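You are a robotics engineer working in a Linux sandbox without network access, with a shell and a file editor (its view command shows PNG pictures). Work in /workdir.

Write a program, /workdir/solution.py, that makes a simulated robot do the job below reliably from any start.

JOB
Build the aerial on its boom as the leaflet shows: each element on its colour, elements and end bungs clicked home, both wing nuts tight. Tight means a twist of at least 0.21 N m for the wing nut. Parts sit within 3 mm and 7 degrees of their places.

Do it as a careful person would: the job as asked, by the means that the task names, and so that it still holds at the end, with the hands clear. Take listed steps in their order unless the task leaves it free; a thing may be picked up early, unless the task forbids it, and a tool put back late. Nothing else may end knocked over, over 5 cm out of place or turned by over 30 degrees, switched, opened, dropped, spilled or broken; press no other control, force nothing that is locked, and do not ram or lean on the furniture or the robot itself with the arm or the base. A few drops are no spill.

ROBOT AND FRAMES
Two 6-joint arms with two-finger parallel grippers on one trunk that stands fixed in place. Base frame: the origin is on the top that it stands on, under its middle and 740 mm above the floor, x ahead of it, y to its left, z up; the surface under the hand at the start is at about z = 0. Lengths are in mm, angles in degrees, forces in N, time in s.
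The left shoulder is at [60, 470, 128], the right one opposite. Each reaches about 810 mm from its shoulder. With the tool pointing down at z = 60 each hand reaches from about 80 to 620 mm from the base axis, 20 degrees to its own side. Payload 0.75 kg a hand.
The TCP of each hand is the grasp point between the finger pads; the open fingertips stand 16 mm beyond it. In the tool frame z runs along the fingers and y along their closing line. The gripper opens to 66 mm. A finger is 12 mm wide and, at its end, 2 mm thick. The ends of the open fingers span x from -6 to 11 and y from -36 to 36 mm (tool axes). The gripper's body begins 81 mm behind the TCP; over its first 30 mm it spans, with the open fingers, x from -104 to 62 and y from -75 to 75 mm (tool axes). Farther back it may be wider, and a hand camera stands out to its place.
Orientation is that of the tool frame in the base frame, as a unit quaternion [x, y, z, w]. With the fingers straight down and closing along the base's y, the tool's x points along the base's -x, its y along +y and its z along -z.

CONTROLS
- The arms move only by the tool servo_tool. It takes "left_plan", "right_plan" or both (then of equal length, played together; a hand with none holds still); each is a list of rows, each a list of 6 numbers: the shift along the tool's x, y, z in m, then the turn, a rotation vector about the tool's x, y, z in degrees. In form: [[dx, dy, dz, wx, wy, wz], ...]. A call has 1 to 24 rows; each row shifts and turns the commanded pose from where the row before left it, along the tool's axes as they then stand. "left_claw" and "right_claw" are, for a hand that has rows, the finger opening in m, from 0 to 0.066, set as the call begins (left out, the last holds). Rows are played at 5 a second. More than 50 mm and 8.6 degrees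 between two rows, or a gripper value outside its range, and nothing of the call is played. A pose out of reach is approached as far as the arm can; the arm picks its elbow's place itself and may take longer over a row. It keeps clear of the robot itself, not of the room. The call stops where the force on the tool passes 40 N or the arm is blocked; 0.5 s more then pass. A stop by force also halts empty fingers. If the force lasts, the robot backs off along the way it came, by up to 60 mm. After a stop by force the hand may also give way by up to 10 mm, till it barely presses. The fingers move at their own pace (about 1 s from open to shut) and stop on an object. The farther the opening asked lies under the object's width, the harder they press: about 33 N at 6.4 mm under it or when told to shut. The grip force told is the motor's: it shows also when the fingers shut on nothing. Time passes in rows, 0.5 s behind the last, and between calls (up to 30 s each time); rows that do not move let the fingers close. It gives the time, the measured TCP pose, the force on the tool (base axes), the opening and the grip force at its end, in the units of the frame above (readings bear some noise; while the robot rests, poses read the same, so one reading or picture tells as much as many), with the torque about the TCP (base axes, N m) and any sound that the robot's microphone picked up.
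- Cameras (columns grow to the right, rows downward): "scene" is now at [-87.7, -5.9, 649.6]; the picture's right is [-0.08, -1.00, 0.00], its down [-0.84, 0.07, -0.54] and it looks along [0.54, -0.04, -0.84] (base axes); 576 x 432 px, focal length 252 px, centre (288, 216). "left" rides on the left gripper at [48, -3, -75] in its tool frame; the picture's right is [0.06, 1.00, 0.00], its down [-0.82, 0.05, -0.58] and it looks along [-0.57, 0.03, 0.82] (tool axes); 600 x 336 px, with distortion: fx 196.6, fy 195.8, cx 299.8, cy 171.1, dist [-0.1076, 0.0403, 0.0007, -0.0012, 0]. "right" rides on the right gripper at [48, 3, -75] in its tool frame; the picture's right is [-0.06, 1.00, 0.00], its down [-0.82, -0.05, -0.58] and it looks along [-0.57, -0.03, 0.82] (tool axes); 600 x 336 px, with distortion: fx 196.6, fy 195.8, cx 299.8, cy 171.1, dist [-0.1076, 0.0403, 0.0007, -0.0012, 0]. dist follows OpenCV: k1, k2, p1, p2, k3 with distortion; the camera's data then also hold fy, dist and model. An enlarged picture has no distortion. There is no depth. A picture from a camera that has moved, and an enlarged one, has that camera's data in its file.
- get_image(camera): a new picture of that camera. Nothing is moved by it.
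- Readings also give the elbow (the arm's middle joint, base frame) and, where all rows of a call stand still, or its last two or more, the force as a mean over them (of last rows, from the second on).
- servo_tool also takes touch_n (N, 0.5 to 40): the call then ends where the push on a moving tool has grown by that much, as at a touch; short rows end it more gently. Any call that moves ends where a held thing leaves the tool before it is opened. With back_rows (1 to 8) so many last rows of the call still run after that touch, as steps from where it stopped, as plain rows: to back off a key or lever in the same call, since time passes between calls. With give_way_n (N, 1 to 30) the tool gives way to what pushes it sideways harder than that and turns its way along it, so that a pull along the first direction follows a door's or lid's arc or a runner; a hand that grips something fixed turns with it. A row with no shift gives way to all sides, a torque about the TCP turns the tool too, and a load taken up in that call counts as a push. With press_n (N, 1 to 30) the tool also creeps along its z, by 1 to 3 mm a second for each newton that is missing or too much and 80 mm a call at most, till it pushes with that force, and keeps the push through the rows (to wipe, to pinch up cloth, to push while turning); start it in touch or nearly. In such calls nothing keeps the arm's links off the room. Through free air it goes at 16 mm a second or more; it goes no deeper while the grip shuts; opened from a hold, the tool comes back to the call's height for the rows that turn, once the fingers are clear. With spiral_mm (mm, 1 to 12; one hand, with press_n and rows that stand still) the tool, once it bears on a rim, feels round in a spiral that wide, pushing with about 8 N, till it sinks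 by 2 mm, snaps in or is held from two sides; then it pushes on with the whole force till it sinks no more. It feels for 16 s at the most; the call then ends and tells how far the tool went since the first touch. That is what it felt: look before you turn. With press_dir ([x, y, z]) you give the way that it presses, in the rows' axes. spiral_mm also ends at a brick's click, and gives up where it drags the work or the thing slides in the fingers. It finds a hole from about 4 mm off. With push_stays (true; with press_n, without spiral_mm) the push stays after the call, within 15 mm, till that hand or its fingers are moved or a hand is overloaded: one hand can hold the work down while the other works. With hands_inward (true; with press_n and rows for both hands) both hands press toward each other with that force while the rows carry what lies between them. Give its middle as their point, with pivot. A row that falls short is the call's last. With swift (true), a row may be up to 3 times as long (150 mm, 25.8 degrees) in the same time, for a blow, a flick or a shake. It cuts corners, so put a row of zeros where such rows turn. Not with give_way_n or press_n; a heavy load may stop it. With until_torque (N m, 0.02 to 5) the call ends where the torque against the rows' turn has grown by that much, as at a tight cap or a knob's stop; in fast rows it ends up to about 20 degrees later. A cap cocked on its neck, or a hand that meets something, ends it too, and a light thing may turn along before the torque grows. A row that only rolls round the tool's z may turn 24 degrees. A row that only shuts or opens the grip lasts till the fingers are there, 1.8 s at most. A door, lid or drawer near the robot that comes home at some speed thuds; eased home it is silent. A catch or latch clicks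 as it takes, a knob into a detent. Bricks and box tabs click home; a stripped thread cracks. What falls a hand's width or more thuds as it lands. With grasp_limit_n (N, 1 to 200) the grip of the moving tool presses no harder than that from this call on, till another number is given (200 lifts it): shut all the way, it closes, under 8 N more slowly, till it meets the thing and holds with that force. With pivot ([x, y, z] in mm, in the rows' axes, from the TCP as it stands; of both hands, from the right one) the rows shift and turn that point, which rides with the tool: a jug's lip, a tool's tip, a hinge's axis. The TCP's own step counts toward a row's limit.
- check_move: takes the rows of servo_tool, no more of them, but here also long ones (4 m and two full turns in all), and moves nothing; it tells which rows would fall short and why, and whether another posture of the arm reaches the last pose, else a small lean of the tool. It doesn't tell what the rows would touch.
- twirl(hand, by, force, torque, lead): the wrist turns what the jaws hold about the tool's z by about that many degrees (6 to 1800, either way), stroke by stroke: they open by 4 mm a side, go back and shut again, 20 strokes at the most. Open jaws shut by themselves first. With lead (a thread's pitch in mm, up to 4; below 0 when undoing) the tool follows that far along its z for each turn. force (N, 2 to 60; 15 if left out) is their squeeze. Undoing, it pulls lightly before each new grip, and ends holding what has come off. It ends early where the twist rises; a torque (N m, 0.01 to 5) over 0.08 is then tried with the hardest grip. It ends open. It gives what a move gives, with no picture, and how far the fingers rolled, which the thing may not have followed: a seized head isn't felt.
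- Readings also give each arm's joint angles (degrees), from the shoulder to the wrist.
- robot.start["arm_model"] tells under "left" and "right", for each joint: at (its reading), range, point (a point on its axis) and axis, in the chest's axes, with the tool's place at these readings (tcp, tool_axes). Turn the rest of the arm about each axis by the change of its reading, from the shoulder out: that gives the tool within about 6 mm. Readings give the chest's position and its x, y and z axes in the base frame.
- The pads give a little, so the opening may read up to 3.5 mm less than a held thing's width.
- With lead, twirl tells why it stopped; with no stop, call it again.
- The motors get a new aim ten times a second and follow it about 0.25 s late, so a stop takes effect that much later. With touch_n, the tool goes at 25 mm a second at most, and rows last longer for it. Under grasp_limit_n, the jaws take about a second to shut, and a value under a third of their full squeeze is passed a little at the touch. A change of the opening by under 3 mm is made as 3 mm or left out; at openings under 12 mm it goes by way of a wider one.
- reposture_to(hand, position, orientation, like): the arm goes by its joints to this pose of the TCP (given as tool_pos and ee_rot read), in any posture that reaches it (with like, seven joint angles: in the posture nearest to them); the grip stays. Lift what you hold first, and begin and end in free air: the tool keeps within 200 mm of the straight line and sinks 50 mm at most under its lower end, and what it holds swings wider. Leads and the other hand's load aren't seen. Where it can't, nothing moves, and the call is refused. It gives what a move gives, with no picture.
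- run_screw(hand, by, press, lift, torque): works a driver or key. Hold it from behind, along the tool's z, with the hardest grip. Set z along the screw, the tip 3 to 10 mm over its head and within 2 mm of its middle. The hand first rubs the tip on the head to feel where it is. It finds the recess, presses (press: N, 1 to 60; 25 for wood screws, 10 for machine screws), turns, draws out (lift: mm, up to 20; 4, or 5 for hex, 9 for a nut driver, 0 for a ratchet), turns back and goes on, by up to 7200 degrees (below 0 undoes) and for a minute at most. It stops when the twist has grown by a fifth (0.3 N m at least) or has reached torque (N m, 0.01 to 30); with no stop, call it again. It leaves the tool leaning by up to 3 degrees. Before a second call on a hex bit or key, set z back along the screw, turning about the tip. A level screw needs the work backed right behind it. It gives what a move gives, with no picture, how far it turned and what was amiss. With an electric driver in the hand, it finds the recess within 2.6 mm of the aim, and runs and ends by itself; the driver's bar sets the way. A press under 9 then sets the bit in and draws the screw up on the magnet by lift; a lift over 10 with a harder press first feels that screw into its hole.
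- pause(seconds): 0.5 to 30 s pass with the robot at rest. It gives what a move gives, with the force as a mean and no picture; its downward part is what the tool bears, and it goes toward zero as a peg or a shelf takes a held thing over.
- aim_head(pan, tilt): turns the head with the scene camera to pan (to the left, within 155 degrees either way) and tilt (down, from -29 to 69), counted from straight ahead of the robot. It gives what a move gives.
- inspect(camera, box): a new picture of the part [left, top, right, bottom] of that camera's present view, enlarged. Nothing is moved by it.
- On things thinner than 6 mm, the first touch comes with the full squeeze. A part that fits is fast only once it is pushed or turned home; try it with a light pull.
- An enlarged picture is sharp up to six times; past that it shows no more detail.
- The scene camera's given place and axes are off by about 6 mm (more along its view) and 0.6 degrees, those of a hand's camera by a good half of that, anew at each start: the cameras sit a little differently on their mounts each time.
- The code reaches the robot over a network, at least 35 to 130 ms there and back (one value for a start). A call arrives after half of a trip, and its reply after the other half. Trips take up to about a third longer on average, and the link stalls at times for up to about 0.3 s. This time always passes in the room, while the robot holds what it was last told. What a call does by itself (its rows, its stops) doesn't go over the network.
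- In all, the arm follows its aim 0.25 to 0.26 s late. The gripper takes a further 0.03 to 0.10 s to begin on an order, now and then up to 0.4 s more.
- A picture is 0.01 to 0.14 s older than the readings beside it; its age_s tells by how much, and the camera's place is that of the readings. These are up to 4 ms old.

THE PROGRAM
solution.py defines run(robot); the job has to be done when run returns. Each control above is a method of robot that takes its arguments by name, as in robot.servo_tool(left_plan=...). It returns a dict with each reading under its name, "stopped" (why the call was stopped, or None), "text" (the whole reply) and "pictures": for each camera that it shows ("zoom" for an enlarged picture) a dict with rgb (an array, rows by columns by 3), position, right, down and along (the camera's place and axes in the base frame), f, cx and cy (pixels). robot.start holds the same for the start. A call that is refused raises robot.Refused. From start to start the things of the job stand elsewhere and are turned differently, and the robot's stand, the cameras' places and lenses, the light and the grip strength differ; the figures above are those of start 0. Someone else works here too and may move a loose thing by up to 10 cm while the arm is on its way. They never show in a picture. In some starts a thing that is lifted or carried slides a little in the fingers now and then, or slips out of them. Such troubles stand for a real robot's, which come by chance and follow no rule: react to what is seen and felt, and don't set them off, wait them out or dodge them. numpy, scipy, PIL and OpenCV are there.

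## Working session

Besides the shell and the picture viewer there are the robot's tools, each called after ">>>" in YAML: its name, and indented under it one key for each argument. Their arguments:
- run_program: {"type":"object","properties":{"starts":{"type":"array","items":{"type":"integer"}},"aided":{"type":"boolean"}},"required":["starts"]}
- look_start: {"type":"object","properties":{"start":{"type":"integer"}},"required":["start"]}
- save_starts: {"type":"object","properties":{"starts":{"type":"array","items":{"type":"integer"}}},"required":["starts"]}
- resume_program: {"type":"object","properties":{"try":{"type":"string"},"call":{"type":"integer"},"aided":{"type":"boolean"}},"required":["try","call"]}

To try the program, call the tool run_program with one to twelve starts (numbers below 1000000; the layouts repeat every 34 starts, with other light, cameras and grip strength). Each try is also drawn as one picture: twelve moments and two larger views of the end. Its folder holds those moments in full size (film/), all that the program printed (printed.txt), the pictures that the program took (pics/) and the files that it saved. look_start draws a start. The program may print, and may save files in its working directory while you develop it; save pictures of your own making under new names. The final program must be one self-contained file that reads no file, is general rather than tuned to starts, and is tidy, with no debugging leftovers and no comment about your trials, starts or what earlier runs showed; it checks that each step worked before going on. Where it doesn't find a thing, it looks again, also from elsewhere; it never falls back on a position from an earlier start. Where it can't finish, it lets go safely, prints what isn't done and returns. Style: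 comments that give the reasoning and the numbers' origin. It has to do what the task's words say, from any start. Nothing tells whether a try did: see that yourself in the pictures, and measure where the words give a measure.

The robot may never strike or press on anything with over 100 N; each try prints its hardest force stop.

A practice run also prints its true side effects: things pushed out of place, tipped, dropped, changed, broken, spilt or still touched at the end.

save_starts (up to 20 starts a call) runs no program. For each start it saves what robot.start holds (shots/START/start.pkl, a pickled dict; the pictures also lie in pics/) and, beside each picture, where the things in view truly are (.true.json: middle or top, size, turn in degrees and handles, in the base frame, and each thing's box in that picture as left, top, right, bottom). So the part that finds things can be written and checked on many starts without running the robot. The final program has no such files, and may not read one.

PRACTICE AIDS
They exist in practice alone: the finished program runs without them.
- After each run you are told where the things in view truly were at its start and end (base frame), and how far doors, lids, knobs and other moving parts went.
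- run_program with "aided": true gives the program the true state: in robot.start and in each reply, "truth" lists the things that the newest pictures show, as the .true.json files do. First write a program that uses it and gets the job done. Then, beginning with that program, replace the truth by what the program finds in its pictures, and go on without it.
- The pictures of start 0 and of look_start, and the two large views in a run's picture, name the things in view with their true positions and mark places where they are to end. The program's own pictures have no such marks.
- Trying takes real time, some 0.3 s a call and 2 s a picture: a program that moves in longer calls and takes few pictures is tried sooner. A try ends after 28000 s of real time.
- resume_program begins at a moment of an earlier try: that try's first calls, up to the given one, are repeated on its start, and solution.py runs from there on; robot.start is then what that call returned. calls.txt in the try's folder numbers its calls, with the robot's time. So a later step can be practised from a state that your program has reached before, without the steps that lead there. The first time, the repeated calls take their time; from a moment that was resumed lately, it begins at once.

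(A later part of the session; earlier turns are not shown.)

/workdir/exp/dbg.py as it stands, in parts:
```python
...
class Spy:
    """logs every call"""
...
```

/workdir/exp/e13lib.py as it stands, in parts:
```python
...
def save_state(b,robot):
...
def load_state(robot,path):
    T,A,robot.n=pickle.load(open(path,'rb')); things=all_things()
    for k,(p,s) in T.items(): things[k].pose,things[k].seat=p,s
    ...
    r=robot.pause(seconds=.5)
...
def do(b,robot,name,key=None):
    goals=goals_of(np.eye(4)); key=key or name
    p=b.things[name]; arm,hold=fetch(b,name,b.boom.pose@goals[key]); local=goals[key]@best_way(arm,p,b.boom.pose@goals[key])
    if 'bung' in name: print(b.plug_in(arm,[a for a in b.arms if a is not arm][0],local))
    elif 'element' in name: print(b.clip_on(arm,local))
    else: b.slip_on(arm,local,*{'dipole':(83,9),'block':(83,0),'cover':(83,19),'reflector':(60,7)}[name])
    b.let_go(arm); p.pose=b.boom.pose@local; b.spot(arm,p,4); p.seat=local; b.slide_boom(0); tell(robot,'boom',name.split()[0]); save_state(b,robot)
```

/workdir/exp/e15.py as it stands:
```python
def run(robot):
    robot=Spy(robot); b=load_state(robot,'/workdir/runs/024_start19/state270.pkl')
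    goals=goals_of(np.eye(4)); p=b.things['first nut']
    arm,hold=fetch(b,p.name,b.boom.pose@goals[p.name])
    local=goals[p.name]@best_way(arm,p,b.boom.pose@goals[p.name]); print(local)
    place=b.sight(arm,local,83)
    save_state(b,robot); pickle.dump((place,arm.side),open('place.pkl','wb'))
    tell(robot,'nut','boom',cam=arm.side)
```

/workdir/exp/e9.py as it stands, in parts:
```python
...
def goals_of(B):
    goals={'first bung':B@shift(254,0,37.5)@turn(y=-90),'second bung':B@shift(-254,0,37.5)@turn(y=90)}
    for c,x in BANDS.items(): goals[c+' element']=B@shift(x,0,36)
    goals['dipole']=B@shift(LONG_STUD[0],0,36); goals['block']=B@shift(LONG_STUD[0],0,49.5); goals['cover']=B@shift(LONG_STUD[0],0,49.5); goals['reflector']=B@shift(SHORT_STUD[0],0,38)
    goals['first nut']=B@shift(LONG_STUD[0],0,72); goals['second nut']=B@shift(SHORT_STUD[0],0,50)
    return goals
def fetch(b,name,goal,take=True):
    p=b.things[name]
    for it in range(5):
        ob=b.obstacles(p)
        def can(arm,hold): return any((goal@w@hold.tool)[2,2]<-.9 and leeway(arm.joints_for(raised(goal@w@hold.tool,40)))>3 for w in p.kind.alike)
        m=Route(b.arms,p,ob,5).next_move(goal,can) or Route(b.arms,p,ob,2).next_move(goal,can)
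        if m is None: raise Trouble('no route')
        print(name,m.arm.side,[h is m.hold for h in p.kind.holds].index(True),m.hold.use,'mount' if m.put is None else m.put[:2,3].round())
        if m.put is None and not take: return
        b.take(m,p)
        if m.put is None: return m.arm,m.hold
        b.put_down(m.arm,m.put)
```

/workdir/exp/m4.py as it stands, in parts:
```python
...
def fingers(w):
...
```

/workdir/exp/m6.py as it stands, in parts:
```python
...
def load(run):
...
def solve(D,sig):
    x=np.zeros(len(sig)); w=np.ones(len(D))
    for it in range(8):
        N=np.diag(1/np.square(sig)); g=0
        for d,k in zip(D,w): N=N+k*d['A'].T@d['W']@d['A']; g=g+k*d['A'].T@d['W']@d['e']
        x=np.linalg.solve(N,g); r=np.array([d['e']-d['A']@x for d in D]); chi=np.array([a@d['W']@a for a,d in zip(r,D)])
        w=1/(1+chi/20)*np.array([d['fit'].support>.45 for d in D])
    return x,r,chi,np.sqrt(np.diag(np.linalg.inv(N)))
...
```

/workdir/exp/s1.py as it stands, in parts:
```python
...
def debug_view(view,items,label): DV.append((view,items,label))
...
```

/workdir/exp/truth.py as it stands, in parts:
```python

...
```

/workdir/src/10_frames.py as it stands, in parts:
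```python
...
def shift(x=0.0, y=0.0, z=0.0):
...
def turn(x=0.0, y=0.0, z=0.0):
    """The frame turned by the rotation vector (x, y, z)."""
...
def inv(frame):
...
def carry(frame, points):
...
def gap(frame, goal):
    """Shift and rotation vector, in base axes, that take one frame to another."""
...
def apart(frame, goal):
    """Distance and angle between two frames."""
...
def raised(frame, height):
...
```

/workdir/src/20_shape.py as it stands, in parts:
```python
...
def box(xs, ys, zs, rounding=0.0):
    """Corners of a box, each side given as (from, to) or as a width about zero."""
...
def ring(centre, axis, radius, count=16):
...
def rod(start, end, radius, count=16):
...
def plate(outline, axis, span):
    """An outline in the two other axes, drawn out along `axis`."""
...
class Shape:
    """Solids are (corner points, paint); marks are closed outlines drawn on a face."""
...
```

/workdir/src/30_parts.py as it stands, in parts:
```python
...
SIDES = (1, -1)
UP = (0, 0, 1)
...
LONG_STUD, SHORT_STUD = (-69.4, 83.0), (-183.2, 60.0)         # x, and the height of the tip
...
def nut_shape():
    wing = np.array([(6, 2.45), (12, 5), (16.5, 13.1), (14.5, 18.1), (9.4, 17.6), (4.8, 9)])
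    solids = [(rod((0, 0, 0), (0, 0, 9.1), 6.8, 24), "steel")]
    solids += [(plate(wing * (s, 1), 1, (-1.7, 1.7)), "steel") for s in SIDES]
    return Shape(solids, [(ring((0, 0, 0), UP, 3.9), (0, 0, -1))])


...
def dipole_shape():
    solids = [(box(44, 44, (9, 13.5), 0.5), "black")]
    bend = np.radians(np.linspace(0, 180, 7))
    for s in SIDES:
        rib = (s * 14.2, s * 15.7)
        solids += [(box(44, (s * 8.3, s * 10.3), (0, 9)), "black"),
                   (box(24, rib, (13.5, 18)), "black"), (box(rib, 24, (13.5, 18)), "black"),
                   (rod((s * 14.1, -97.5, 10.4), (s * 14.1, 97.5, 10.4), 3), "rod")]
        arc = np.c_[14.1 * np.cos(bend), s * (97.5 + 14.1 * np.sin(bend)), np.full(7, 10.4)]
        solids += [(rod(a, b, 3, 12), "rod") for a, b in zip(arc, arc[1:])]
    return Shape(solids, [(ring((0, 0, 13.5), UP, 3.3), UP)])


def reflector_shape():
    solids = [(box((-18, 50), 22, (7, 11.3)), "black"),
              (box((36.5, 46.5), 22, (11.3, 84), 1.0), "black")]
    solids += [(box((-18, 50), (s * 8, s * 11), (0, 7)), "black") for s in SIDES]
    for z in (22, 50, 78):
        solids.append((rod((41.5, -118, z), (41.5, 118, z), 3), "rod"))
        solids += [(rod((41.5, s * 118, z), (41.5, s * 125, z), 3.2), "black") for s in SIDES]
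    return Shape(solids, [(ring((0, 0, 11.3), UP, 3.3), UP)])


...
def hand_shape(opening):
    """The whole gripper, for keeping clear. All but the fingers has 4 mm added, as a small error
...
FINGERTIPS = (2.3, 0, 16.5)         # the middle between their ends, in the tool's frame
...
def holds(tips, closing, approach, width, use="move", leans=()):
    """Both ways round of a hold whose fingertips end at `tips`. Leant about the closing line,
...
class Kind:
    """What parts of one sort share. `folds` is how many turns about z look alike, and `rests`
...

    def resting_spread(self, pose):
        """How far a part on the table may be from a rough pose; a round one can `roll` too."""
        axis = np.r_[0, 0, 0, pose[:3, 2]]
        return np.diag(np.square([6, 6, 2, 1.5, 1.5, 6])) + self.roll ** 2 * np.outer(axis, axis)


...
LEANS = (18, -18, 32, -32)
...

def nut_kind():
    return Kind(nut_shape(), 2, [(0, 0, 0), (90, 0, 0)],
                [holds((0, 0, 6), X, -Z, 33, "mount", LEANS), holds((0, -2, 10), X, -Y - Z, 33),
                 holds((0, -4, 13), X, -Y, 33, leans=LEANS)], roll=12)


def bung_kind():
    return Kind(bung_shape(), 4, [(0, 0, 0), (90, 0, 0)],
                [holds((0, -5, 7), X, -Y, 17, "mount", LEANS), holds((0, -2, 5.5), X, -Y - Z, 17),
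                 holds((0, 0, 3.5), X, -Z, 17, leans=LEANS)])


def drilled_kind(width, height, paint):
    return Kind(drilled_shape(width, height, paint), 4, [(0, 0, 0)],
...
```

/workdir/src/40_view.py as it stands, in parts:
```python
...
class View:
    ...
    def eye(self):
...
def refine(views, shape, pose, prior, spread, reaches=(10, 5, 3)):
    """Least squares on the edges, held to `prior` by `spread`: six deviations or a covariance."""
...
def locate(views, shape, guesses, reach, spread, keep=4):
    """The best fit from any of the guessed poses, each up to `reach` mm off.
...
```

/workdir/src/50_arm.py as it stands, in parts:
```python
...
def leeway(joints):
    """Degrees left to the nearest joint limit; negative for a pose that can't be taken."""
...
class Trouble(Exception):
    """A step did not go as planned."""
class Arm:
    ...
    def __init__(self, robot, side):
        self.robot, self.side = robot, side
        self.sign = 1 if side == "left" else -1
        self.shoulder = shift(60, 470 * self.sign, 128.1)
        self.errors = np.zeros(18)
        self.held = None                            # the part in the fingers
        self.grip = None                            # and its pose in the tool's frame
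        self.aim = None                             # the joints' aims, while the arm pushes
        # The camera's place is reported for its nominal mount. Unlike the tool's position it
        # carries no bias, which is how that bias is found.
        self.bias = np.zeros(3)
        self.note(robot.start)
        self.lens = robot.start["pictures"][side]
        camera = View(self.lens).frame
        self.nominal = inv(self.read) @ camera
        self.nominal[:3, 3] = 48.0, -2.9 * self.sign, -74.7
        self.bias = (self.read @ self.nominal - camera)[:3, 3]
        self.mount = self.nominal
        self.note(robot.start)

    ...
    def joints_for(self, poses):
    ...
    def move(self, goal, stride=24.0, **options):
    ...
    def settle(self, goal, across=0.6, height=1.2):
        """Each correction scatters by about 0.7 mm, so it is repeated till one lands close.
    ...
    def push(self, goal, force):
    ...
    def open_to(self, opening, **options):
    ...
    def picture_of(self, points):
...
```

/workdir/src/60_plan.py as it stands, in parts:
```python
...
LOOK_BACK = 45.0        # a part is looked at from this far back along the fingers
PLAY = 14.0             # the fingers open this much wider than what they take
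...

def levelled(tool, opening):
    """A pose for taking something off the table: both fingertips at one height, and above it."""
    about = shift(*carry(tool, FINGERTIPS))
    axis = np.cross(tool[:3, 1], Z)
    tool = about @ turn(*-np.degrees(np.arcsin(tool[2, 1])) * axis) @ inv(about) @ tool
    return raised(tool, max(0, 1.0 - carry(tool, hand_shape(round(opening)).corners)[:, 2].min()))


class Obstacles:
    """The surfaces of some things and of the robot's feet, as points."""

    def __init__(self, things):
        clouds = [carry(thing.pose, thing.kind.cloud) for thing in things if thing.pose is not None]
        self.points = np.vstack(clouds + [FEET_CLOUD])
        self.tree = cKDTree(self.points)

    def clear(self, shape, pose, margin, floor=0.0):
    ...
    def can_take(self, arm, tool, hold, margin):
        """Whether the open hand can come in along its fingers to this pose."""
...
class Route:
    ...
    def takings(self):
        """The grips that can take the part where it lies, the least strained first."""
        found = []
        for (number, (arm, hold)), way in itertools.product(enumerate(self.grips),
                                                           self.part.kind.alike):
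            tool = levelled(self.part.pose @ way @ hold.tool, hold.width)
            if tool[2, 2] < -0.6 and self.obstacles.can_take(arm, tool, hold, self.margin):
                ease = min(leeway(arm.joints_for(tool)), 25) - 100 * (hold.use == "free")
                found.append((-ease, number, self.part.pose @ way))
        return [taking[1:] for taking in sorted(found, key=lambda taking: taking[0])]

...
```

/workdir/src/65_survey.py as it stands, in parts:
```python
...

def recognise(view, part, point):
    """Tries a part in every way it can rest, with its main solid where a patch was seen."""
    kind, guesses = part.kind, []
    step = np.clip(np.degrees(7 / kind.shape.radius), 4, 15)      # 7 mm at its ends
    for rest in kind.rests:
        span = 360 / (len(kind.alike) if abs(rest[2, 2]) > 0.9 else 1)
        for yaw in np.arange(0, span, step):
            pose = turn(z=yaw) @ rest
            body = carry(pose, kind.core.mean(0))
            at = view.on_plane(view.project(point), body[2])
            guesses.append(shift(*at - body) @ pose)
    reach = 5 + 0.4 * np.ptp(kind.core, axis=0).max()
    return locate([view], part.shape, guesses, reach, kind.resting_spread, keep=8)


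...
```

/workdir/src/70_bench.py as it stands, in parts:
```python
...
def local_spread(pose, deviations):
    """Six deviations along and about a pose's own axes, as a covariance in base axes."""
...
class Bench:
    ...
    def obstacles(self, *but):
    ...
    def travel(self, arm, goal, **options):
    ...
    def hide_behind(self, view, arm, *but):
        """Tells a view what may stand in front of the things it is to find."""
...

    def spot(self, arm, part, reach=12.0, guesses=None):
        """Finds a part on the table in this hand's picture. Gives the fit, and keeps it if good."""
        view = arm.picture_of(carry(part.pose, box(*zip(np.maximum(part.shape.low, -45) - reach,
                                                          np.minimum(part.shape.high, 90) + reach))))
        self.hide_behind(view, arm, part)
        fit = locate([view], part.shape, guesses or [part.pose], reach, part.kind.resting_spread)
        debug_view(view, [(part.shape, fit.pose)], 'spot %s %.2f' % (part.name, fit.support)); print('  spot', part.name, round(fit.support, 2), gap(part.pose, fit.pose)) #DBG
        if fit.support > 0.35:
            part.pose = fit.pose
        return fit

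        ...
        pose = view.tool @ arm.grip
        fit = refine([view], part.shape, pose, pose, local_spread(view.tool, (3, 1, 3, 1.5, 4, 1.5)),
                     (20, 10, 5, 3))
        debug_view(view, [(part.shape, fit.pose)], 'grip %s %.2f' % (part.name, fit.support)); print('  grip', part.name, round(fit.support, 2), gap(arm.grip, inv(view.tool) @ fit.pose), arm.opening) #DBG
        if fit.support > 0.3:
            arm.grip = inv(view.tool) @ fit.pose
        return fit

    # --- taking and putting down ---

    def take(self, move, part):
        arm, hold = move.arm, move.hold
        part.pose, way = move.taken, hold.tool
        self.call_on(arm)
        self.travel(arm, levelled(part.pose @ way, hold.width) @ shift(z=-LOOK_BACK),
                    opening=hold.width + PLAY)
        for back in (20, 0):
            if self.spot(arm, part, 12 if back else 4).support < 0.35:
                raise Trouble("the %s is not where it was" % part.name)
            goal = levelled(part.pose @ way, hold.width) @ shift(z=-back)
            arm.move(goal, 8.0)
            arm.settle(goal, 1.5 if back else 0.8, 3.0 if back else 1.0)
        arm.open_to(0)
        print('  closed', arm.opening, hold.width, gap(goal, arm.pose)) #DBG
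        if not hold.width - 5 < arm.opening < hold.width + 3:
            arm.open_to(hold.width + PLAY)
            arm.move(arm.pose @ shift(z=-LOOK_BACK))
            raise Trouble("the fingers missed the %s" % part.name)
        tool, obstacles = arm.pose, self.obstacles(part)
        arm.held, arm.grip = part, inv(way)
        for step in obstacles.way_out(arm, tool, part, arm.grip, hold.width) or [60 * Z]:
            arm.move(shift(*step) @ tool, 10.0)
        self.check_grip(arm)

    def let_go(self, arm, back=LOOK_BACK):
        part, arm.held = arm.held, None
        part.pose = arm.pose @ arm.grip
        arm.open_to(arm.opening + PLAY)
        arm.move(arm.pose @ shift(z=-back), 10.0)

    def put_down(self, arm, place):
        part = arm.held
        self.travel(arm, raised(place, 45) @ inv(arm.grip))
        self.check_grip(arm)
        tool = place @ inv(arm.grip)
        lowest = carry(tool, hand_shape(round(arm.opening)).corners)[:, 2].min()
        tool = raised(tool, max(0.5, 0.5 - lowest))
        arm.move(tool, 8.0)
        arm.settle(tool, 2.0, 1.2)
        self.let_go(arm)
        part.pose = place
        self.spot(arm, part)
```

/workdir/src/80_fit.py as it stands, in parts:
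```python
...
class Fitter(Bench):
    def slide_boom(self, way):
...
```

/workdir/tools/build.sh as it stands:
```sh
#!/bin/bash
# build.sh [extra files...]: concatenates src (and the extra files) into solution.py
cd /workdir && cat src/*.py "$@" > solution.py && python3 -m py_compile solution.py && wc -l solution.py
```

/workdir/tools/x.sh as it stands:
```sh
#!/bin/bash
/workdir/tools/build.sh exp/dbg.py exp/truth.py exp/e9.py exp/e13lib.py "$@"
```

View /tmp/a.png

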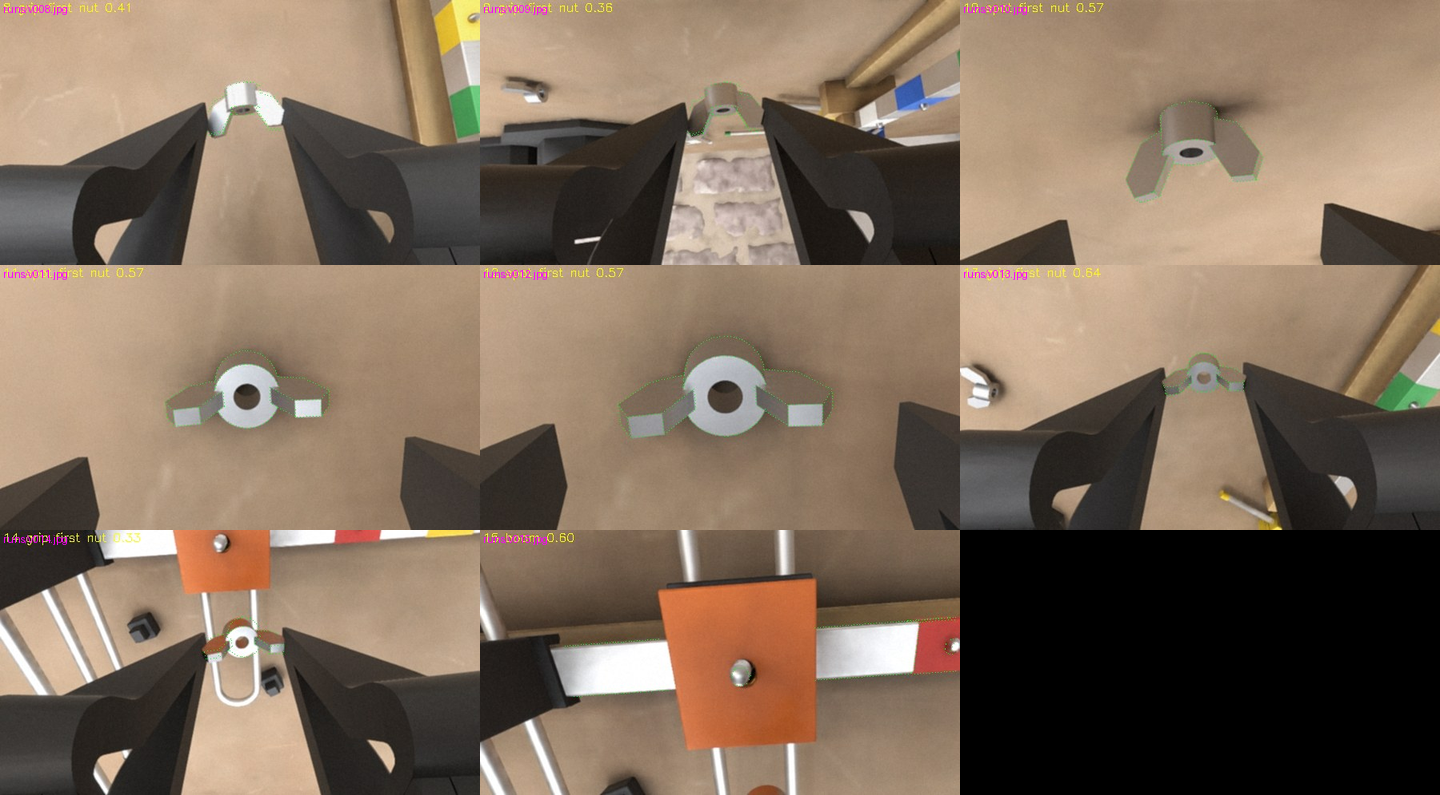

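```bash
cd /workdir && python3 - <<'E'
s=open('src/30_parts.py').read()
s=s.replace('''[holds((0, 0, 6), X, -Z, 33, "mount", LEANS), holds((0, -2, 10), X, -Y - Z, 33),
                 holds((0, -4, 13), X, -Y, 33, leans=LEANS)], roll=12)''','''[holds((0, 0, 2.5), Y, -Z, 13.6, "mount", LEANS),
                 holds((0, -2, 10), X, -Y - Z, 33), holds((0, -4, 13), X, -Y, 33, leans=LEANS)],
                roll=12)''')
s=s.replace('''    solids = [(rod((0, 0, 0), (0, 0, 9.1), 6.8, 24), "steel")]
    solids += [(plate(wing * (s, 1), 1, (-1.7, 1.7)), "steel") for s in SIDES]
    return Shape(solids, [(ring((0, 0, 0), UP, 3.9), (0, 0, -1))])''','''    solids = [(rod((0, 0, 0), (0, 0, 9.1), 6.8, 24), "steel")]
    solids += [(plate(wing * (s, 1), 1, (-1.7, 1.7)), "steel") for s in SIDES]
    return Shape(solids, [(ring((0, 0, 0), UP, 3.9), (0, 0, -1)), (ring((0, 0, 9.1), UP, 2.9), UP)])''')
open('src/30_parts.py','w').write(s)
E
tools/x.sh exp/e15.py
```

```text
1684 solution.py
```

>>> resume_program:
  try: "024_start19"
  call: 270
  aided: true

```text
start 19: the program crashed; ended at 600 s after 27 calls; force stops 0; side effects: none; picture: runs/027_start19/film.png
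truly, at the start (base frame, mm): loop dipole middle [464.0, 400.0, 9.0], turned 64.0 degrees; brass matching block middle [253.0, -204.0, 9.0], turned 33.0 degrees; orange rain cover middle [307.0, 139.0, 11.0], turned -49.0 degrees; three-rod reflector middle [291.0, 240.0, 42.0], turned 87.0 degrees; red element middle [376.0, -643.0, 9.0], turned 6.0 degrees; yellow element middle [382.0, -389.0, 9.0], turned 64.0 degrees; green element middle [332.0, -478.0, 9.0], turned -98.0 degrees; blue element middle [531.0, -588.0, 9.0], turned -165.0 degrees; white element middle [205.0, -473.0, 9.0], turned 15.0 degrees; wing nut middle [437.0, -275.0, 7.0], turned -111.0 degrees; wing nut middle [120.0, -277.0, 7.0], turned -94.0 degrees; black end bung middle [315.0, 29.0, 12.0], turned -74.0 degrees; black end bung middle [259.0, -69.0, 12.0], turned -64.0 degrees; aerial boom middle [378.0, -110.0, 56.0], turned -90.0 degrees; leaflet middle [623.0, -141.0, 133.0], turned -100.0 degrees
truly, at the end (base frame, mm): loop dipole middle [377.0, -41.0, 45.0], turned 90.0 degrees; orange rain cover middle [376.0, -42.0, 60.0], turned 0.0 degrees; three-rod reflector middle [377.0, 57.0, 78.0], turned -89.0 degrees; yellow element middle [382.0, -389.0, 9.0], turned 64.0 degrees; green element middle [332.0, -478.0, 9.0], turned -98.0 degrees; blue element middle [531.0, -588.0, 9.0], turned -165.0 degrees; white element middle [205.0, -473.0, 9.0], turned 15.0 degrees; wing nut middle [263.0, -207.0, 6.0], turned -30.0 degrees; wing nut middle [120.0, -277.0, 7.0], turned -94.0 degrees; black end bung middle [315.0, 29.0, 12.0], turned -74.0 degrees; black end bung middle [259.0, -69.0, 12.0], turned -64.0 degrees; aerial boom middle [377.0, -110.0, 56.0], turned -90.0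 degrees; leaflet middle [623.0, -141.0, 133.0], turned -100.0 degrees; tool block middle [368.0, 770.0, 35.0], turned 0.0 degrees
first nut right 12 move [ 260. -191.]
[v1]  spot first nut 0.74 [0.29 0.02 0.51 0.56 0.68 0.09]
[v2]  spot first nut 0.75 [ 0.09  0.23 -0.22 -0.76  0.26  0.32]
  closed 31.5 33 [ 0.16  0.86  0.14  0.18 -0.09  0.12]
[v3]  grip first nut 0.65 [ 0.53  0.15 -0.25 -0.3  -0.51  0.69] 31.5
[v4]  grip first nut 0.27 [ 0.14 -0.18  0.39 -0.07 -1.07  0.15] 30.8
[v5]  spot first nut 0.09 [-1.22 -3.67  2.85  0.08 -0.64 -1.92]
first nut right 10 move [ 260. -200.]
[v6]  spot first nut 0.11 [ 3.79 -3.02 -0.97  0.03 10.09 -4.26]
Traceback (most recent call last):
  File "solution.py", line 1680, in run
    arm,hold=fetch(b,p.name,b.boom.pose@goals[p.name])
             ~~~~~^^^^^^^^^^^^^^^^^^^^^^^^^^^^^^^^^^^^
  File "solution.py", line 1651, in fetch
    b.take(m,p)
    ~~~~~~^^^^^
  File "solution.py", line 1390, in take
    raise Trouble("the %s is not where it was" % part.name)
<run_path>.Trouble: the first nut is not where it was
```

```bash
cd /workdir; python3 tools/sheet.py /tmp/a.png 3 0.8 runs/027_start19/v00[2-6].jpg; cut -c1-200 runs/027_start19/log.txt | sed -n 9,24p
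```

```text
#279 servo_tool {'right_plan': 4} t=566 p=[ 430.6 -271.3   40.8] q=[  27.1   19.6    0.   100.5    2.7   58.9 -132.3] F=[2.3 1.3 0.9] T=[-0.04  0.12 -0.03] w=46.7 g=0 | 
#280 inspect {'camera': 'right', 'box': [240, 92, 360, 159]} | 
#281 servo_tool {'right_plan': 6} t=568 p=[ 428.  -271.9   19.5] q=[  27.1   21.4    0.   102.5    3.    55.1 -132.9] F=[1.1 1.8 0.6] T=[-0.03  0.04  0.03] w=46.7 g=0 | 
#282 servo_tool {'right_plan': 4} t=569 p=[ 427.8 -272.8   19.2] q=[  27.1   21.5    0.   102.2    2.7   55.6 -132.7] F=[-2.4 -0.9 -0.8] T=[ 0.05 -0.11  0.  ] w=46.7 g=0 | 
#283 servo_tool {'right_plan': 4} t=570 p=[ 429.8 -271.9   20. ] q=[  27.1   21.5    0.   102.     2.7   55.4 -132.7] F=[-2.6 -1.4  0. ] T=[ 0.   -0.01  0.04] w=46.7 g=0 | 
#284 servo_tool {'right_claw': 0.0, 'right_plan': 7} t=572 p=[ 429.7 -271.    20.4] q=[  27.1   21.5    0.   102.     3.    55.3 -132.9] F=[-0.73 -0.25 -0.07] T=[-0.06  0.    0.04] w=31.5 g=33 | 
#285 servo_tool {'right_plan': 10} t=575 p=[ 427.8 -271.5   75.7] q=[  27.1   16.7    0.    97.6    2.8   65.3 -132.5] F=[-1.6 -1.2 -1.3] T=[ 0.04 -0.1  -0.03] w=31.5 g=33 | 
#286 inspect {'camera': 'right', 'box': [131, 66, 462, 251]} | 
#287 servo_tool {'right_plan': 24} t=581 p=[ 345.8 -225.2   99.6] q=[ 39.5   7.1   0.  106.3   2.3  65.3   4.2] F=[3.9 3.5 0.9] T=[-0.07  0.07  0.01] w=30.8 g=33 | 
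#288 servo_tool {'right_plan': 24} t=586 p=[ 259.5 -206.    83.4] q=[ 51.9   0.    0.  118.9   1.9  58.7 141.5] F=[-0.2  0.5  1.4] T=[-0.09  0.1   0.02] w=30.8 g=33 | 
#289 servo_tool {'right_plan': 4} t=588 p=[ 259.7 -206.4   68.2] q=[ 51.9   1.6   0.  120.3   1.9  55.9 141.3] F=[ 0.8 -0.2  0. ] T=[0.03 0.01 0.02] w=30.8 g=33 | 
#290 inspect {'camera': 'right', 'box': [131, 66, 462, 251]} | 
#291 servo_tool {'right_plan': 10} t=590 p=[ 259.5 -208.4   18.2] q=[ 51.4   7.8   0.  124.    3.   46.7 140.1] F=[1.5 0.8 5.9] T=[-0.05  0.04  0.  ] w=27.8 g=33 | 
#292 servo_tool {'right_claw': 0.042, 'right_plan': 7} t=592 p=[ 259.5 -208.6   18. ] q=[ 51.4   7.8   0.  124.    2.9  46.7 140.2] F=[0.52 0.13 1.39] T=[0.01 0.05 0.  ] w=41.9 g=0 | 
#293 servo_tool {'right_plan': 8} t=594 p=[ 256.2 -211.2   58.8] q=[ 51.5   2.4   0.  121.4   2.6  55.4 140.4] F=[-0.4 -1.4 -0.8] T=[ 0.07 -0.06 -0.02] w=41.9 g=0 | 
#294 inspect {'camera': 'right', 'box': [228, 68, 372, 149]} | 
```

View /tmp/a.png

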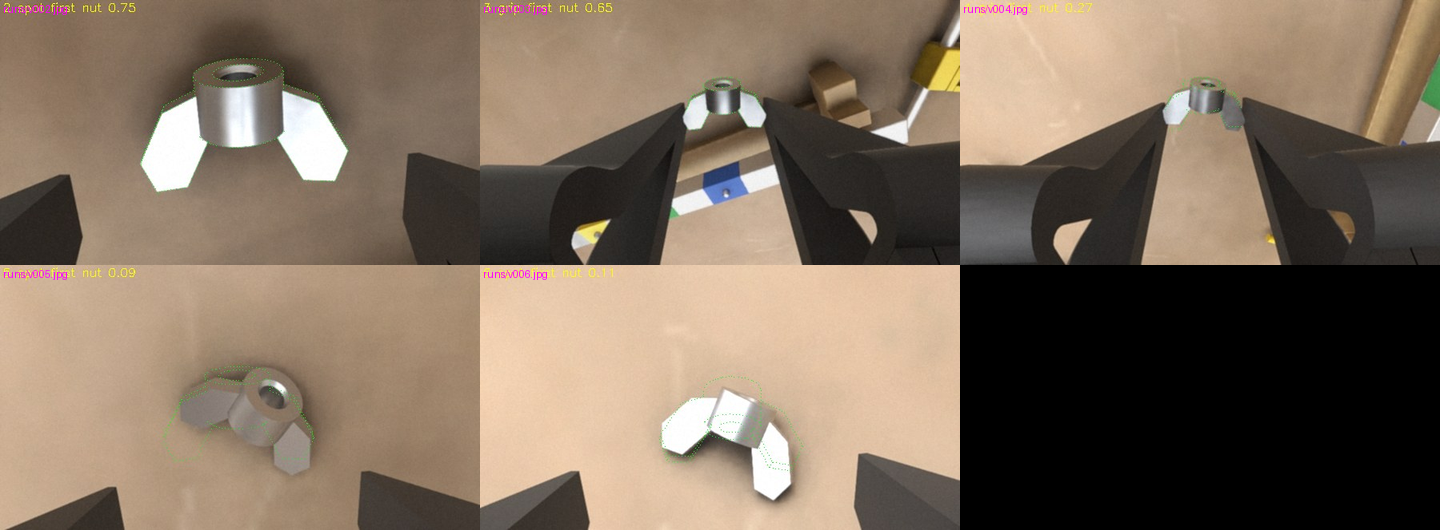

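```bash
cd /workdir
python3 - <<'E'
s=open('src/30_parts.py').read()
s=s.replace("Kind(nut_shape(), 2, [(0, 0, 0), (90, 0, 0)],","Kind(nut_shape(), 2, [(0, 0, 0), (90, 0, 0), (119.5, 0, 0)],")
s=s.replace('''    def resting_spread(self, pose):''','''    def nearest(self, pose, like):
        """Of the poses that look the same as this one, the nearest to `like`."""
        return min((pose @ way for way in self.alike), key=lambda other: apart(other, like)[1])

    def resting_spread(self, pose):''')
s=s.replace('''    solids = [(box((-18, 50), 22, (7, 11.3)), "black"),
              (box((36.5, 46.5), 22, (11.3, 84), 1.0), "black")]
    solids += [(box((-18, 50), (s * 8, s * 11), (0, 7)), "black") for s in SIDES]''','''    solids = [(box((-18, 50), 22, (9, 13.5)), "black"),
              (box((36.5, 46.5), 22, (13.5, 84), 1.0), "black")]
    solids += [(box((-18, 50), (s * 8, s * 11), (0, 9)), "black") for s in SIDES]''').replace("ring((0, 0, 11.3), UP, 3.3)","ring((0, 0, 13.5), UP, 3.3)")
open('src/30_parts.py','w').write(s)

s=open('src/65_survey.py').read()
s=s.replace("def recognise(view, part, point):","def recognise(view, part, point, reach=5):")
s=s.replace('''    reach = 5 + 0.4 * np.ptp(kind.core, axis=0).max()
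''','''    reach += 0.4 * np.ptp(kind.core, axis=0).max()
''')
open('src/65_survey.py','w').write(s)

s=open('src/70_bench.py').read()
a=s.index('    def spot('); b=s.index('    # --- taking and putting down')
s=s[:a]+'''    def spot(self, arm, part, reach=12.0):
        """Finds a part on the table in this hand's picture and keeps its pose; False if it can't."""
        low, high = np.maximum(part.shape.low, -45), np.minimum(part.shape.high, 90)
        view = arm.picture_of(carry(part.pose, box(*zip(low - reach, high + reach))))
        self.hide_behind(view, arm, part)
        fit = locate([view], part.shape, [part.pose], reach, part.kind.resting_spread)
        if fit.support < 0.42:
            other = recognise(view, part, carry(part.pose, part.kind.core.mean(0)), reach)
            fit = other if other.support > 1.2 * fit.support else fit
        debug_view(view, [(part.shape, fit.pose)], 'spot %s %.2f' % (part.name, fit.support)); print('  spot', part.name, round(fit.support, 2), gap(part.pose, part.kind.nearest(fit.pose, part.pose))) #DBG
        if fit.support > 0.33:
            part.pose = part.kind.nearest(fit.pose, part.pose)
        return fit.support > 0.33

    def check_grip(self, arm):
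        """Finds the held part in the fingers. They centre and square it, but it may slide or
        swing between them, and a wing nut may rock every way."""
        part = arm.held
        if arm.opening < arm.width - 8 or arm.opening < 1.5:
            arm.held = None
            raise Trouble("the %s has slipped out" % part.name)
        view = arm.picture_of(carry(arm.pose, box(70, 70, (-25, 45))))
        self.hide_behind(view, arm, part)
        pose, tips = view.tool @ arm.grip, view.tool @ shift(*FINGERTIPS)
        rock = max(1.5, part.kind.roll / 2)
        spread = local_spread(view.tool, (3, 1, 3, rock, 4, rock))
        fit = refine([view], part.shape, pose, pose, spread, (20, 10, 5, 3))
        swings = [sign * angle for sign in SIDES for angle in (6 * Y, 12 * Y, 20 * Y)]
        swings += [sign * part.kind.roll * axis for sign in SIDES for axis in (X, Z) if part.kind.roll]
        other = locate([view], part.shape, [pose] + [tips @ turn(*swing) @ inv(tips) @ pose
                                                     for swing in swings], 9, spread, keep=6)
        print('  grip', part.name, round(fit.support, 2), round(other.support, 2), gap(arm.grip, inv(view.tool) @ fit.pose), gap(arm.grip, inv(view.tool) @ other.pose), arm.opening) #DBG
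        fit = other if other.support > 1.1 * fit.support else fit
        debug_view(view, [(part.shape, fit.pose)], 'grip %s %.2f' % (part.name, fit.support)) #DBG
        if fit.support > 0.3:
            arm.grip = inv(view.tool) @ fit.pose
        return fit.support > 0.3

'''+s[b:]
s=s.replace('''            if self.spot(arm, part, 12 if back else 4).support < 0.35:
                raise Trouble("the %s is not where it was" % part.name)
''','''            if not self.spot(arm, part, 18 if back else 4):
                raise Trouble("the %s is not where it was" % part.name)
            moved, turned = apart(move.taken, part.pose)
            if moved > 25 or turned > 12 + part.kind.roll:
                raise Trouble("the %s lies otherwise than it seemed" % part.name)
''')
s=s.replace("arm.held, arm.grip = part, inv(way)","arm.held, arm.grip, arm.width = part, inv(way), arm.opening")
s=s.replace("tool = raised(tool, max(0.5, 0.5 - lowest))","tool = raised(tool, max(1.0, 0.5 - lowest))")
open('src/70_bench.py','w').write(s)
s=open('src/50_arm.py').read()
s=s.replace('''        self.grip = None                            # and its pose in the tool's frame
''','''        self.grip = None                            # its pose in the tool's frame
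        self.width = 0.0                            # and the opening at which it was taken
''')
open('src/50_arm.py','w').write(s)
s=open('src/60_plan.py').read()
s=s.replace('''            if tool[2, 2] < -0.6 and self.obstacles.can_take(arm, tool, hold, self.margin):''','''            shallow = tool[2, 3] > (self.part.pose @ way @ hold.tool)[2, 3] + 3
            if tool[2, 2] < -0.6 and not shallow and self.obstacles.can_take(arm, tool, hold, self.margin):''')
open('src/60_plan.py','w').write(s)
s=open('exp/e9.py').read()
s=s.replace('''        b.take(m,p)
''','''        try: b.take(m,p)
        except Trouble as e:
            print('TROUBLE',e)
            if m.arm.held: raise
            continue
''').replace('for it in range(5)','for it in range(8)').replace("shift(SHORT_STUD[0],0,38)","shift(SHORT_STUD[0],0,36)")
open('exp/e9.py','w').write(s)
s=open('exp/e13lib.py').read()
s=s.replace("'reflector':(60,7)","'reflector':(60,9)")
open('exp/e13lib.py','w').write(s)
s=open('exp/e15.py').read()
s=s.replace("    goals=goals_of(np.eye(4));","    b.things['reflector'].seat[2,3]=36; b.slide_boom(0)\n    goals=goals_of(np.eye(4));")
open('exp/e15.py','w').write(s)
E
tools/x.sh exp/e15.py
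```

```text
1712 solution.py
```

>>> resume_program:
  try: "024_start19"
  call: 270
  aided: true

```text
start 19: the program crashed; ended at 635 s after 52 calls; force stops 0; side effects: none; picture: runs/028_start19/film.png
truly, at the start (base frame, mm): loop dipole middle [464.0, 400.0, 9.0], turned 64.0 degrees; brass matching block middle [253.0, -204.0, 9.0], turned 33.0 degrees; orange rain cover middle [307.0, 139.0, 11.0], turned -49.0 degrees; three-rod reflector middle [291.0, 240.0, 42.0], turned 87.0 degrees; red element middle [376.0, -643.0, 9.0], turned 6.0 degrees; yellow element middle [382.0, -389.0, 9.0], turned 64.0 degrees; green element middle [332.0, -478.0, 9.0], turned -98.0 degrees; blue element middle [531.0, -588.0, 9.0], turned -165.0 degrees; white element middle [205.0, -473.0, 9.0], turned 15.0 degrees; wing nut middle [437.0, -275.0, 7.0], turned -111.0 degrees; wing nut middle [120.0, -277.0, 7.0], turned -94.0 degrees; black end bung middle [315.0, 29.0, 12.0], turned -74.0 degrees; black end bung middle [259.0, -69.0, 12.0], turned -64.0 degrees; aerial boom middle [378.0, -110.0, 56.0], turned -90.0 degrees; leaflet middle [623.0, -141.0, 133.0], turned -100.0 degrees
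truly, at the end (base frame, mm): loop dipole middle [377.0, -41.0, 45.0], turned 90.0 degrees; orange rain cover middle [376.0, -42.0, 60.0], turned 0.0 degrees; three-rod reflector middle [377.0, 57.0, 78.0], turned -89.0 degrees; yellow element middle [382.0, -389.0, 9.0], turned 64.0 degrees; green element middle [332.0, -478.0, 9.0], turned -98.0 degrees; blue element middle [531.0, -588.0, 9.0], turned -165.0 degrees; white element middle [205.0, -473.0, 9.0], turned 15.0 degrees; wing nut middle [211.0, -218.0, 7.0], turned 149.0 degrees; wing nut middle [120.0, -277.0, 7.0], turned -94.0 degrees; black end bung middle [315.0, 29.0, 12.0], turned -74.0 degrees; black end bung middle [259.0, -69.0, 12.0], turned -64.0 degrees; aerial boom middle [377.0, -110.0, 56.0], turned -90.0 degrees; leaflet middle [623.0, -141.0, 133.0], turned -100.0 degrees; tool block middle [368.0, 770.0, 35.0], turned 0.0 degrees
first nut right 12 move [ 260. -191.]
[v1]  spot first nut 0.67 [0.37 0.03 0.64 0.65 0.69 0.1 ]
[v2]  spot first nut 0.76 [ 0.01  0.02 -0.57 -0.76  0.24  0.28]
  closed 31.5 33 [-0.15  0.36 -0.64  0.08  0.03  0.37]
  grip first nut 0.66 0.66 [ 0.72  0.24 -0.82 -0.06 -0.36  1.08] [ 0.87  0.22 -1.22 -0.17  0.53  0.96] 31.5
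[v3]  grip first nut 0.59 0.59 [-0.08  0.02  0.3   0.34  0.42  0.09] [-0.1   0.03  0.33  0.28  0.38  0.08] 31.5
[v4][v5]  spot first nut 0.64 [ -2.25   0.48   1.43  -0.32 -15.8   -0.32]
first nut right 10 move [ 260. -200.]
[v6]  spot first nut 0.7 [ 1.18 -1.03  0.68  0.5  -1.12  0.48]
[v7]  spot first nut 0.78 [-0.78 -0.17 -0.22 -0.28 -0.13 -0.22]
  closed 0.0 33 [-0.09 -0.37  1.43 -0.2   0.25 -0.41]
TROUBLE the fingers missed the first nut
first nut right 10 move [ 260. -200.]
[v8]  spot first nut 0.0 [ 14.7  -18.38  -3.46   0.    -0.18   0.1 ]
TROUBLE the first nut is not where it was
first nut right 10 move [ 260. -200.]
[v9]  spot first nut 0.02 [-22.21  -7.68  -2.6   -0.01  17.06   0.6 ]
TROUBLE the first nut is not where it was
first nut right 10 move [ 260. -200.]
[v10]  spot first nut 0.01 [ -17.12  -20.9    -4.08   19.89    8.11 -133.92]
TROUBLE the first nut is not where it was
first nut right 10 move [ 260. -200.]
[v11]  spot first nut 0.02 [ -16.95  -21.02   -4.15   20.06    8.25 -133.55]
TROUBLE the first nut is not where it was
first nut right 10 move [ 260. -200.]
[v12]  spot first nut 0.02 [ -17.03  -20.83   -3.92   20.05    8.23 -133.62]
TROUBLE the first nut is not where it was
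first nut right 10 move [ 260. -200.]
[v13]  spot first nut 0.04 [ -16.85  -17.     -3.59   17.95   10.23 -119.07]
TROUBLE the first nut is not where it was
Traceback (most recent call last):
  File "solution.py", line 1708, in run
    arm,hold=fetch(b,p.name,b.boom.pose@goals[p.name])
    ^^^^^^^^
TypeError: cannot unpack non-iterable NoneType object
```

```bash
cd /workdir && python3 - <<'E'
s=open('src/30_parts.py').read()
a=s.index('def nut_kind'); b=s.index('def bung_kind')
s=s[:a]+'''def nut_kind():
    """Pinched from tip to tip a wing nut rocks and shoots out. So it is mounted by its boss, and
    turned over by one wing, whose edges are parallel, 8.2 mm apart and 29 degrees off its axis."""
    hold_lists = [holds((0, 0, 2.5), Y, -Z, 13.6, "mount", LEANS)]
    for side in SIDES:
        across, _, along = turn(y=29 * side)[:3, :3].T
        middle = 3.95 * side * across
        hold_lists += [holds(middle + 14.5 * along - 1.5 * Y, across, -Y - 1.15 * along, 8.2),
                       holds(middle + 16.5 * along - 3.5 * Y, across, -Y, 8.2, leans=(20, -20))]
    return Kind(nut_shape(), 2, [(0, 0, 0), (90, 0, 0), (119.5, 0, 0)], hold_lists, roll=12)


'''+s[b:]
open('src/30_parts.py','w').write(s)
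s=open('src/60_plan.py').read()
a=s.index('def levelled'); b=s.index('class Obstacles')
s=s[:a]+'''def headroom(tool, opening):
    """How far a hand has to be raised from this pose to stay 1 mm above the table."""
    return max(0.0, 1.0 - carry(tool, hand_shape(round(opening)).corners)[:, 2].min())


'''+s[b:]
a=s.index('            tool = levelled('); b=s.index('                found.append((-ease')
s=s[:a]+'''            tool = self.part.pose @ way @ hold.tool
            lift = headroom(tool, hold.width + PLAY)
            if (tool[2, 2] < -0.6 and lift < 2.5
                    and self.obstacles.can_take(arm, raised(tool, lift), hold, self.margin)):
                ease = min(leeway(arm.joints_for(tool)), 25) - 100 * (hold.use == "free") - 20 * lift
'''+s[b:]
open('src/60_plan.py','w').write(s)
s=open('src/70_bench.py').read()
s=s.replace('''        self.travel(arm, levelled(part.pose @ way, hold.width) @ shift(z=-LOOK_BACK),
                    opening=hold.width + PLAY)''','''        self.travel(arm, part.pose @ way @ shift(z=-LOOK_BACK), opening=hold.width + PLAY)''')
s=s.replace("goal = levelled(part.pose @ way, hold.width) @ shift(z=-back)","goal = raised(part.pose @ way, headroom(part.pose @ way, arm.opening)) @ shift(z=-back)")
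s=s.replace('''        lowest = carry(tool, hand_shape(round(arm.opening)).corners)[:, 2].min()
        tool = raised(tool, max(1.0, 0.5 - lowest))
''','''        tool = raised(tool, max(1.0, headroom(tool, arm.opening + 10)))
''').replace("arm.open_to(arm.opening + PLAY)\n        arm.move(arm.pose @ shift(z=-back), 10.0)","arm.open_to(arm.opening + 10)\n        arm.move(arm.pose @ shift(z=-back), 10.0)")
open('src/70_bench.py','w').write(s)
E
tools/x.sh exp/e15.py
```

```text
1713 solution.py
```

>>> resume_program:
  try: "024_start19"
  call: 270
  aided: true

```text
start 19: the program ran to its end; ended at 663 s after 63 calls; force stops 0; side effects: aerial nut0 is still touched; picture: runs/029_start19/film.png
truly, at the start (base frame, mm): loop dipole middle [464.0, 400.0, 9.0], turned 64.0 degrees; brass matching block middle [253.0, -204.0, 9.0], turned 33.0 degrees; orange rain cover middle [307.0, 139.0, 11.0], turned -49.0 degrees; three-rod reflector middle [291.0, 240.0, 42.0], turned 87.0 degrees; red element middle [376.0, -643.0, 9.0], turned 6.0 degrees; yellow element middle [382.0, -389.0, 9.0], turned 64.0 degrees; green element middle [332.0, -478.0, 9.0], turned -98.0 degrees; blue element middle [531.0, -588.0, 9.0], turned -165.0 degrees; white element middle [205.0, -473.0, 9.0], turned 15.0 degrees; wing nut middle [437.0, -275.0, 7.0], turned -111.0 degrees; wing nut middle [120.0, -277.0, 7.0], turned -94.0 degrees; black end bung middle [315.0, 29.0, 12.0], turned -74.0 degrees; black end bung middle [259.0, -69.0, 12.0], turned -64.0 degrees; aerial boom middle [378.0, -110.0, 56.0], turned -90.0 degrees; leaflet middle [623.0, -141.0, 133.0], turned -100.0 degrees
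truly, at the end (base frame, mm): loop dipole middle [377.0, -41.0, 45.0], turned 90.0 degrees; brass matching block middle [377.0, -42.0, 57.0], turned -90.0 degrees; orange rain cover middle [376.0, -42.0, 60.0], turned 0.0 degrees; three-rod reflector middle [377.0, 57.0, 78.0], turned -89.0 degrees; red element middle [376.0, -643.0, 9.0], turned 6.0 degrees; yellow element middle [382.0, -389.0, 9.0], turned 64.0 degrees; green element middle [332.0, -478.0, 9.0], turned -98.0 degrees; white element middle [205.0, -473.0, 9.0], turned 15.0 degrees; wing nut middle [379.0, -43.0, 102.0], turned -90.0 degrees; wing nut middle [120.0, -277.0, 7.0], turned -94.0 degrees; black end bung middle [315.0, 29.0, 12.0], turned -74.0 degrees; black end bung middle [259.0, -69.0, 12.0], turned -64.0 degrees; aerial boom middle [377.0, -110.0, 56.0], turned -90.0 degrees; leaflet middle [623.0, -141.0, 133.0], turned -100.0 degrees; tool block middle [368.0, 770.0, 35.0], turned 0.0 degrees
first nut right 20 move [ 255. -192.]
[v1]  spot first nut 0.7 [ 0.17 -0.33  0.52  2.56 -0.19 -0.46]
[v2]  spot first nut 0.76 [-0.07 -0.1  -0.28 -1.67  0.69  0.52]
  closed 7.1 8.2 [ 0.86  0.1   0.69 -0.17  0.02 -0.06]
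  grip first nut 0.63 0.64 [ 0.5   0.08  0.22 -2.98  1.22  0.68] [ 0.58  0.01 -0.11 -3.83  2.46  0.23] 7.1
[v3]  grip first nut 0.55 0.55 [-0.3  -0.11  0.82 -0.34  0.33 -0.71] [-0.3  -0.11  0.83 -0.29  0.29 -0.68] 7.1
[v4][v5]  spot first nut 0.57 [ 2.57  0.99 -0.02 -5.41  9.1   2.24]
first nut right 18 move [ 260. -200.]
[v6]  spot first nut 0.7 [ 1.38 -0.18  0.98 -2.77  5.08 -2.12]
[v7]  spot first nut 0.76 [-0.06 -0.12  1.18 -0.53  0.68  0.05]
  closed 7.1 8.2 [ 0.63  0.32 -0.   -0.43 -0.27  0.01]
  grip first nut 0.72 0.73 [ 0.05 -0.02 -0.34  0.5   0.48  0.45] [ 0.05 -0.03 -0.33  0.51  0.51  0.47] 7.1
[v8]  grip first nut 0.64 0.65 [-0.33  0.17  0.6  -0.55 -1.12 -0.42] [-0.5   0.16  0.69  0.11 -2.89 -0.11] 7.1
[v9][v10]  spot first nut 0.59 [-1.39  0.35  0.76  0.55 -0.09  0.41]
first nut right 0 mount mount
[v11]  spot first nut 0.64 [ 0.09  0.65  1.66  0.13  0.42 -0.15]
[v12]  spot first nut 0.67 [ 0.12 -0.03  0.2  -0.35  0.17  0.09]
  closed 12.4 13.6 [ 0.35  0.63  0.98 -0.09  0.17  0.23]
  grip first nut 0.61 0.63 [ 0.24 -0.02  0.8   0.04 -0.39  0.37] [ 0.27 -0.01  0.73  0.   -0.3   0.33] 12.4
[v13][[  1.    0.    0.  -69.4]
 [  0.    1.    0.    0. ]
 [  0.    0.    1.   72. ]
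 [  0.    0.    0.    1. ]]
  grip first nut 0.66 0.66 [-0.21  0.09  0.54 -0.09  0.53  0.05] [-0.24  0.13  0.57 -0.21  0.38  0.09] 12.4
[v14][v15]  boom 0.8 [ 0.67  0.07 -0.4 ] [-0.    0.04  0.17]
STATE 332
   TRUTH wing nut [379.0, -43.0, 102.0] -90.0 1 {'foot_top_z': [93.0, 111.0]}
   TRUTH wing nut [120.0, -277.0, 7.0] -94.0 90 {'foot_top_z': [0.0, 14.0]}
   TRUTH aerial boom [377.0, -110.0, 56.0] -90.0 0 {'foot_top_z': [30.0, 83.0]}
```

```bash
cd /workdir && cat > exp/e16.py <<'E'
def nut_truth(robot,arm):
    r=robot.get_image(camera=arm.side); tr=r['truth']; tr=tr['things'] if isinstance(tr,dict) else tr
    return [(t['centre'],t['yaw'],t['tilt'],t['foot_top_z']) for t in tr if 'nut' in t['name'] and t['centre'][2]>30]
def run(robot):
    robot=Spy(robot); b=load_state(robot,'/workdir/runs/029_start19/state332.pkl')
    place,side=pickle.load(open('/workdir/runs/029_start19/place.pkl','rb')); arm=[a for a in b.arms if a.side==side][0]
    def at(h,roll=0): return raised(place@turn(z=-roll),h-72)@inv(arm.grip)
    def say(w): 
        n=inv(place)@arm.pose@arm.grip
        print(w,'nut',n[:3,3]+(0,0,72),'yaw %.0f'%np.degrees(np.arctan2(n[1,0],n[0,0])),'j6 %.0f'%arm.joints[5],arm.force,arm.reply[side+'_torque'],arm.opening,arm.reply.get('heard'),nut_truth(robot,arm))
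    arm.move(at(86),4.); arm.settle(at(86),.45,1.); say('over')
    for h in (84,82.5,81,79.5,78):
        arm.move(at(h),2.); say(h)
    arm.push(at(79),-3*Z); say('push3'); ease(arm); say('eased')
    for k in range(1,7):
        h=(inv(place)@arm.pose@arm.grip)[2,3]+72
        arm.move(at(h-.5,45*k),8.); say('turn %d'%(45*k))
    save_state(b,robot)
    arm.open_to(40); say('open'); 
    v=arm.picture_of(carry(arm.pose,box(70,70,(-25,45)))); debug_view(v,[(arm.held.shape,arm.pose@arm.grip)],'open')
E
tools/x.sh exp/e16.py
```

```text
1724 solution.py
```

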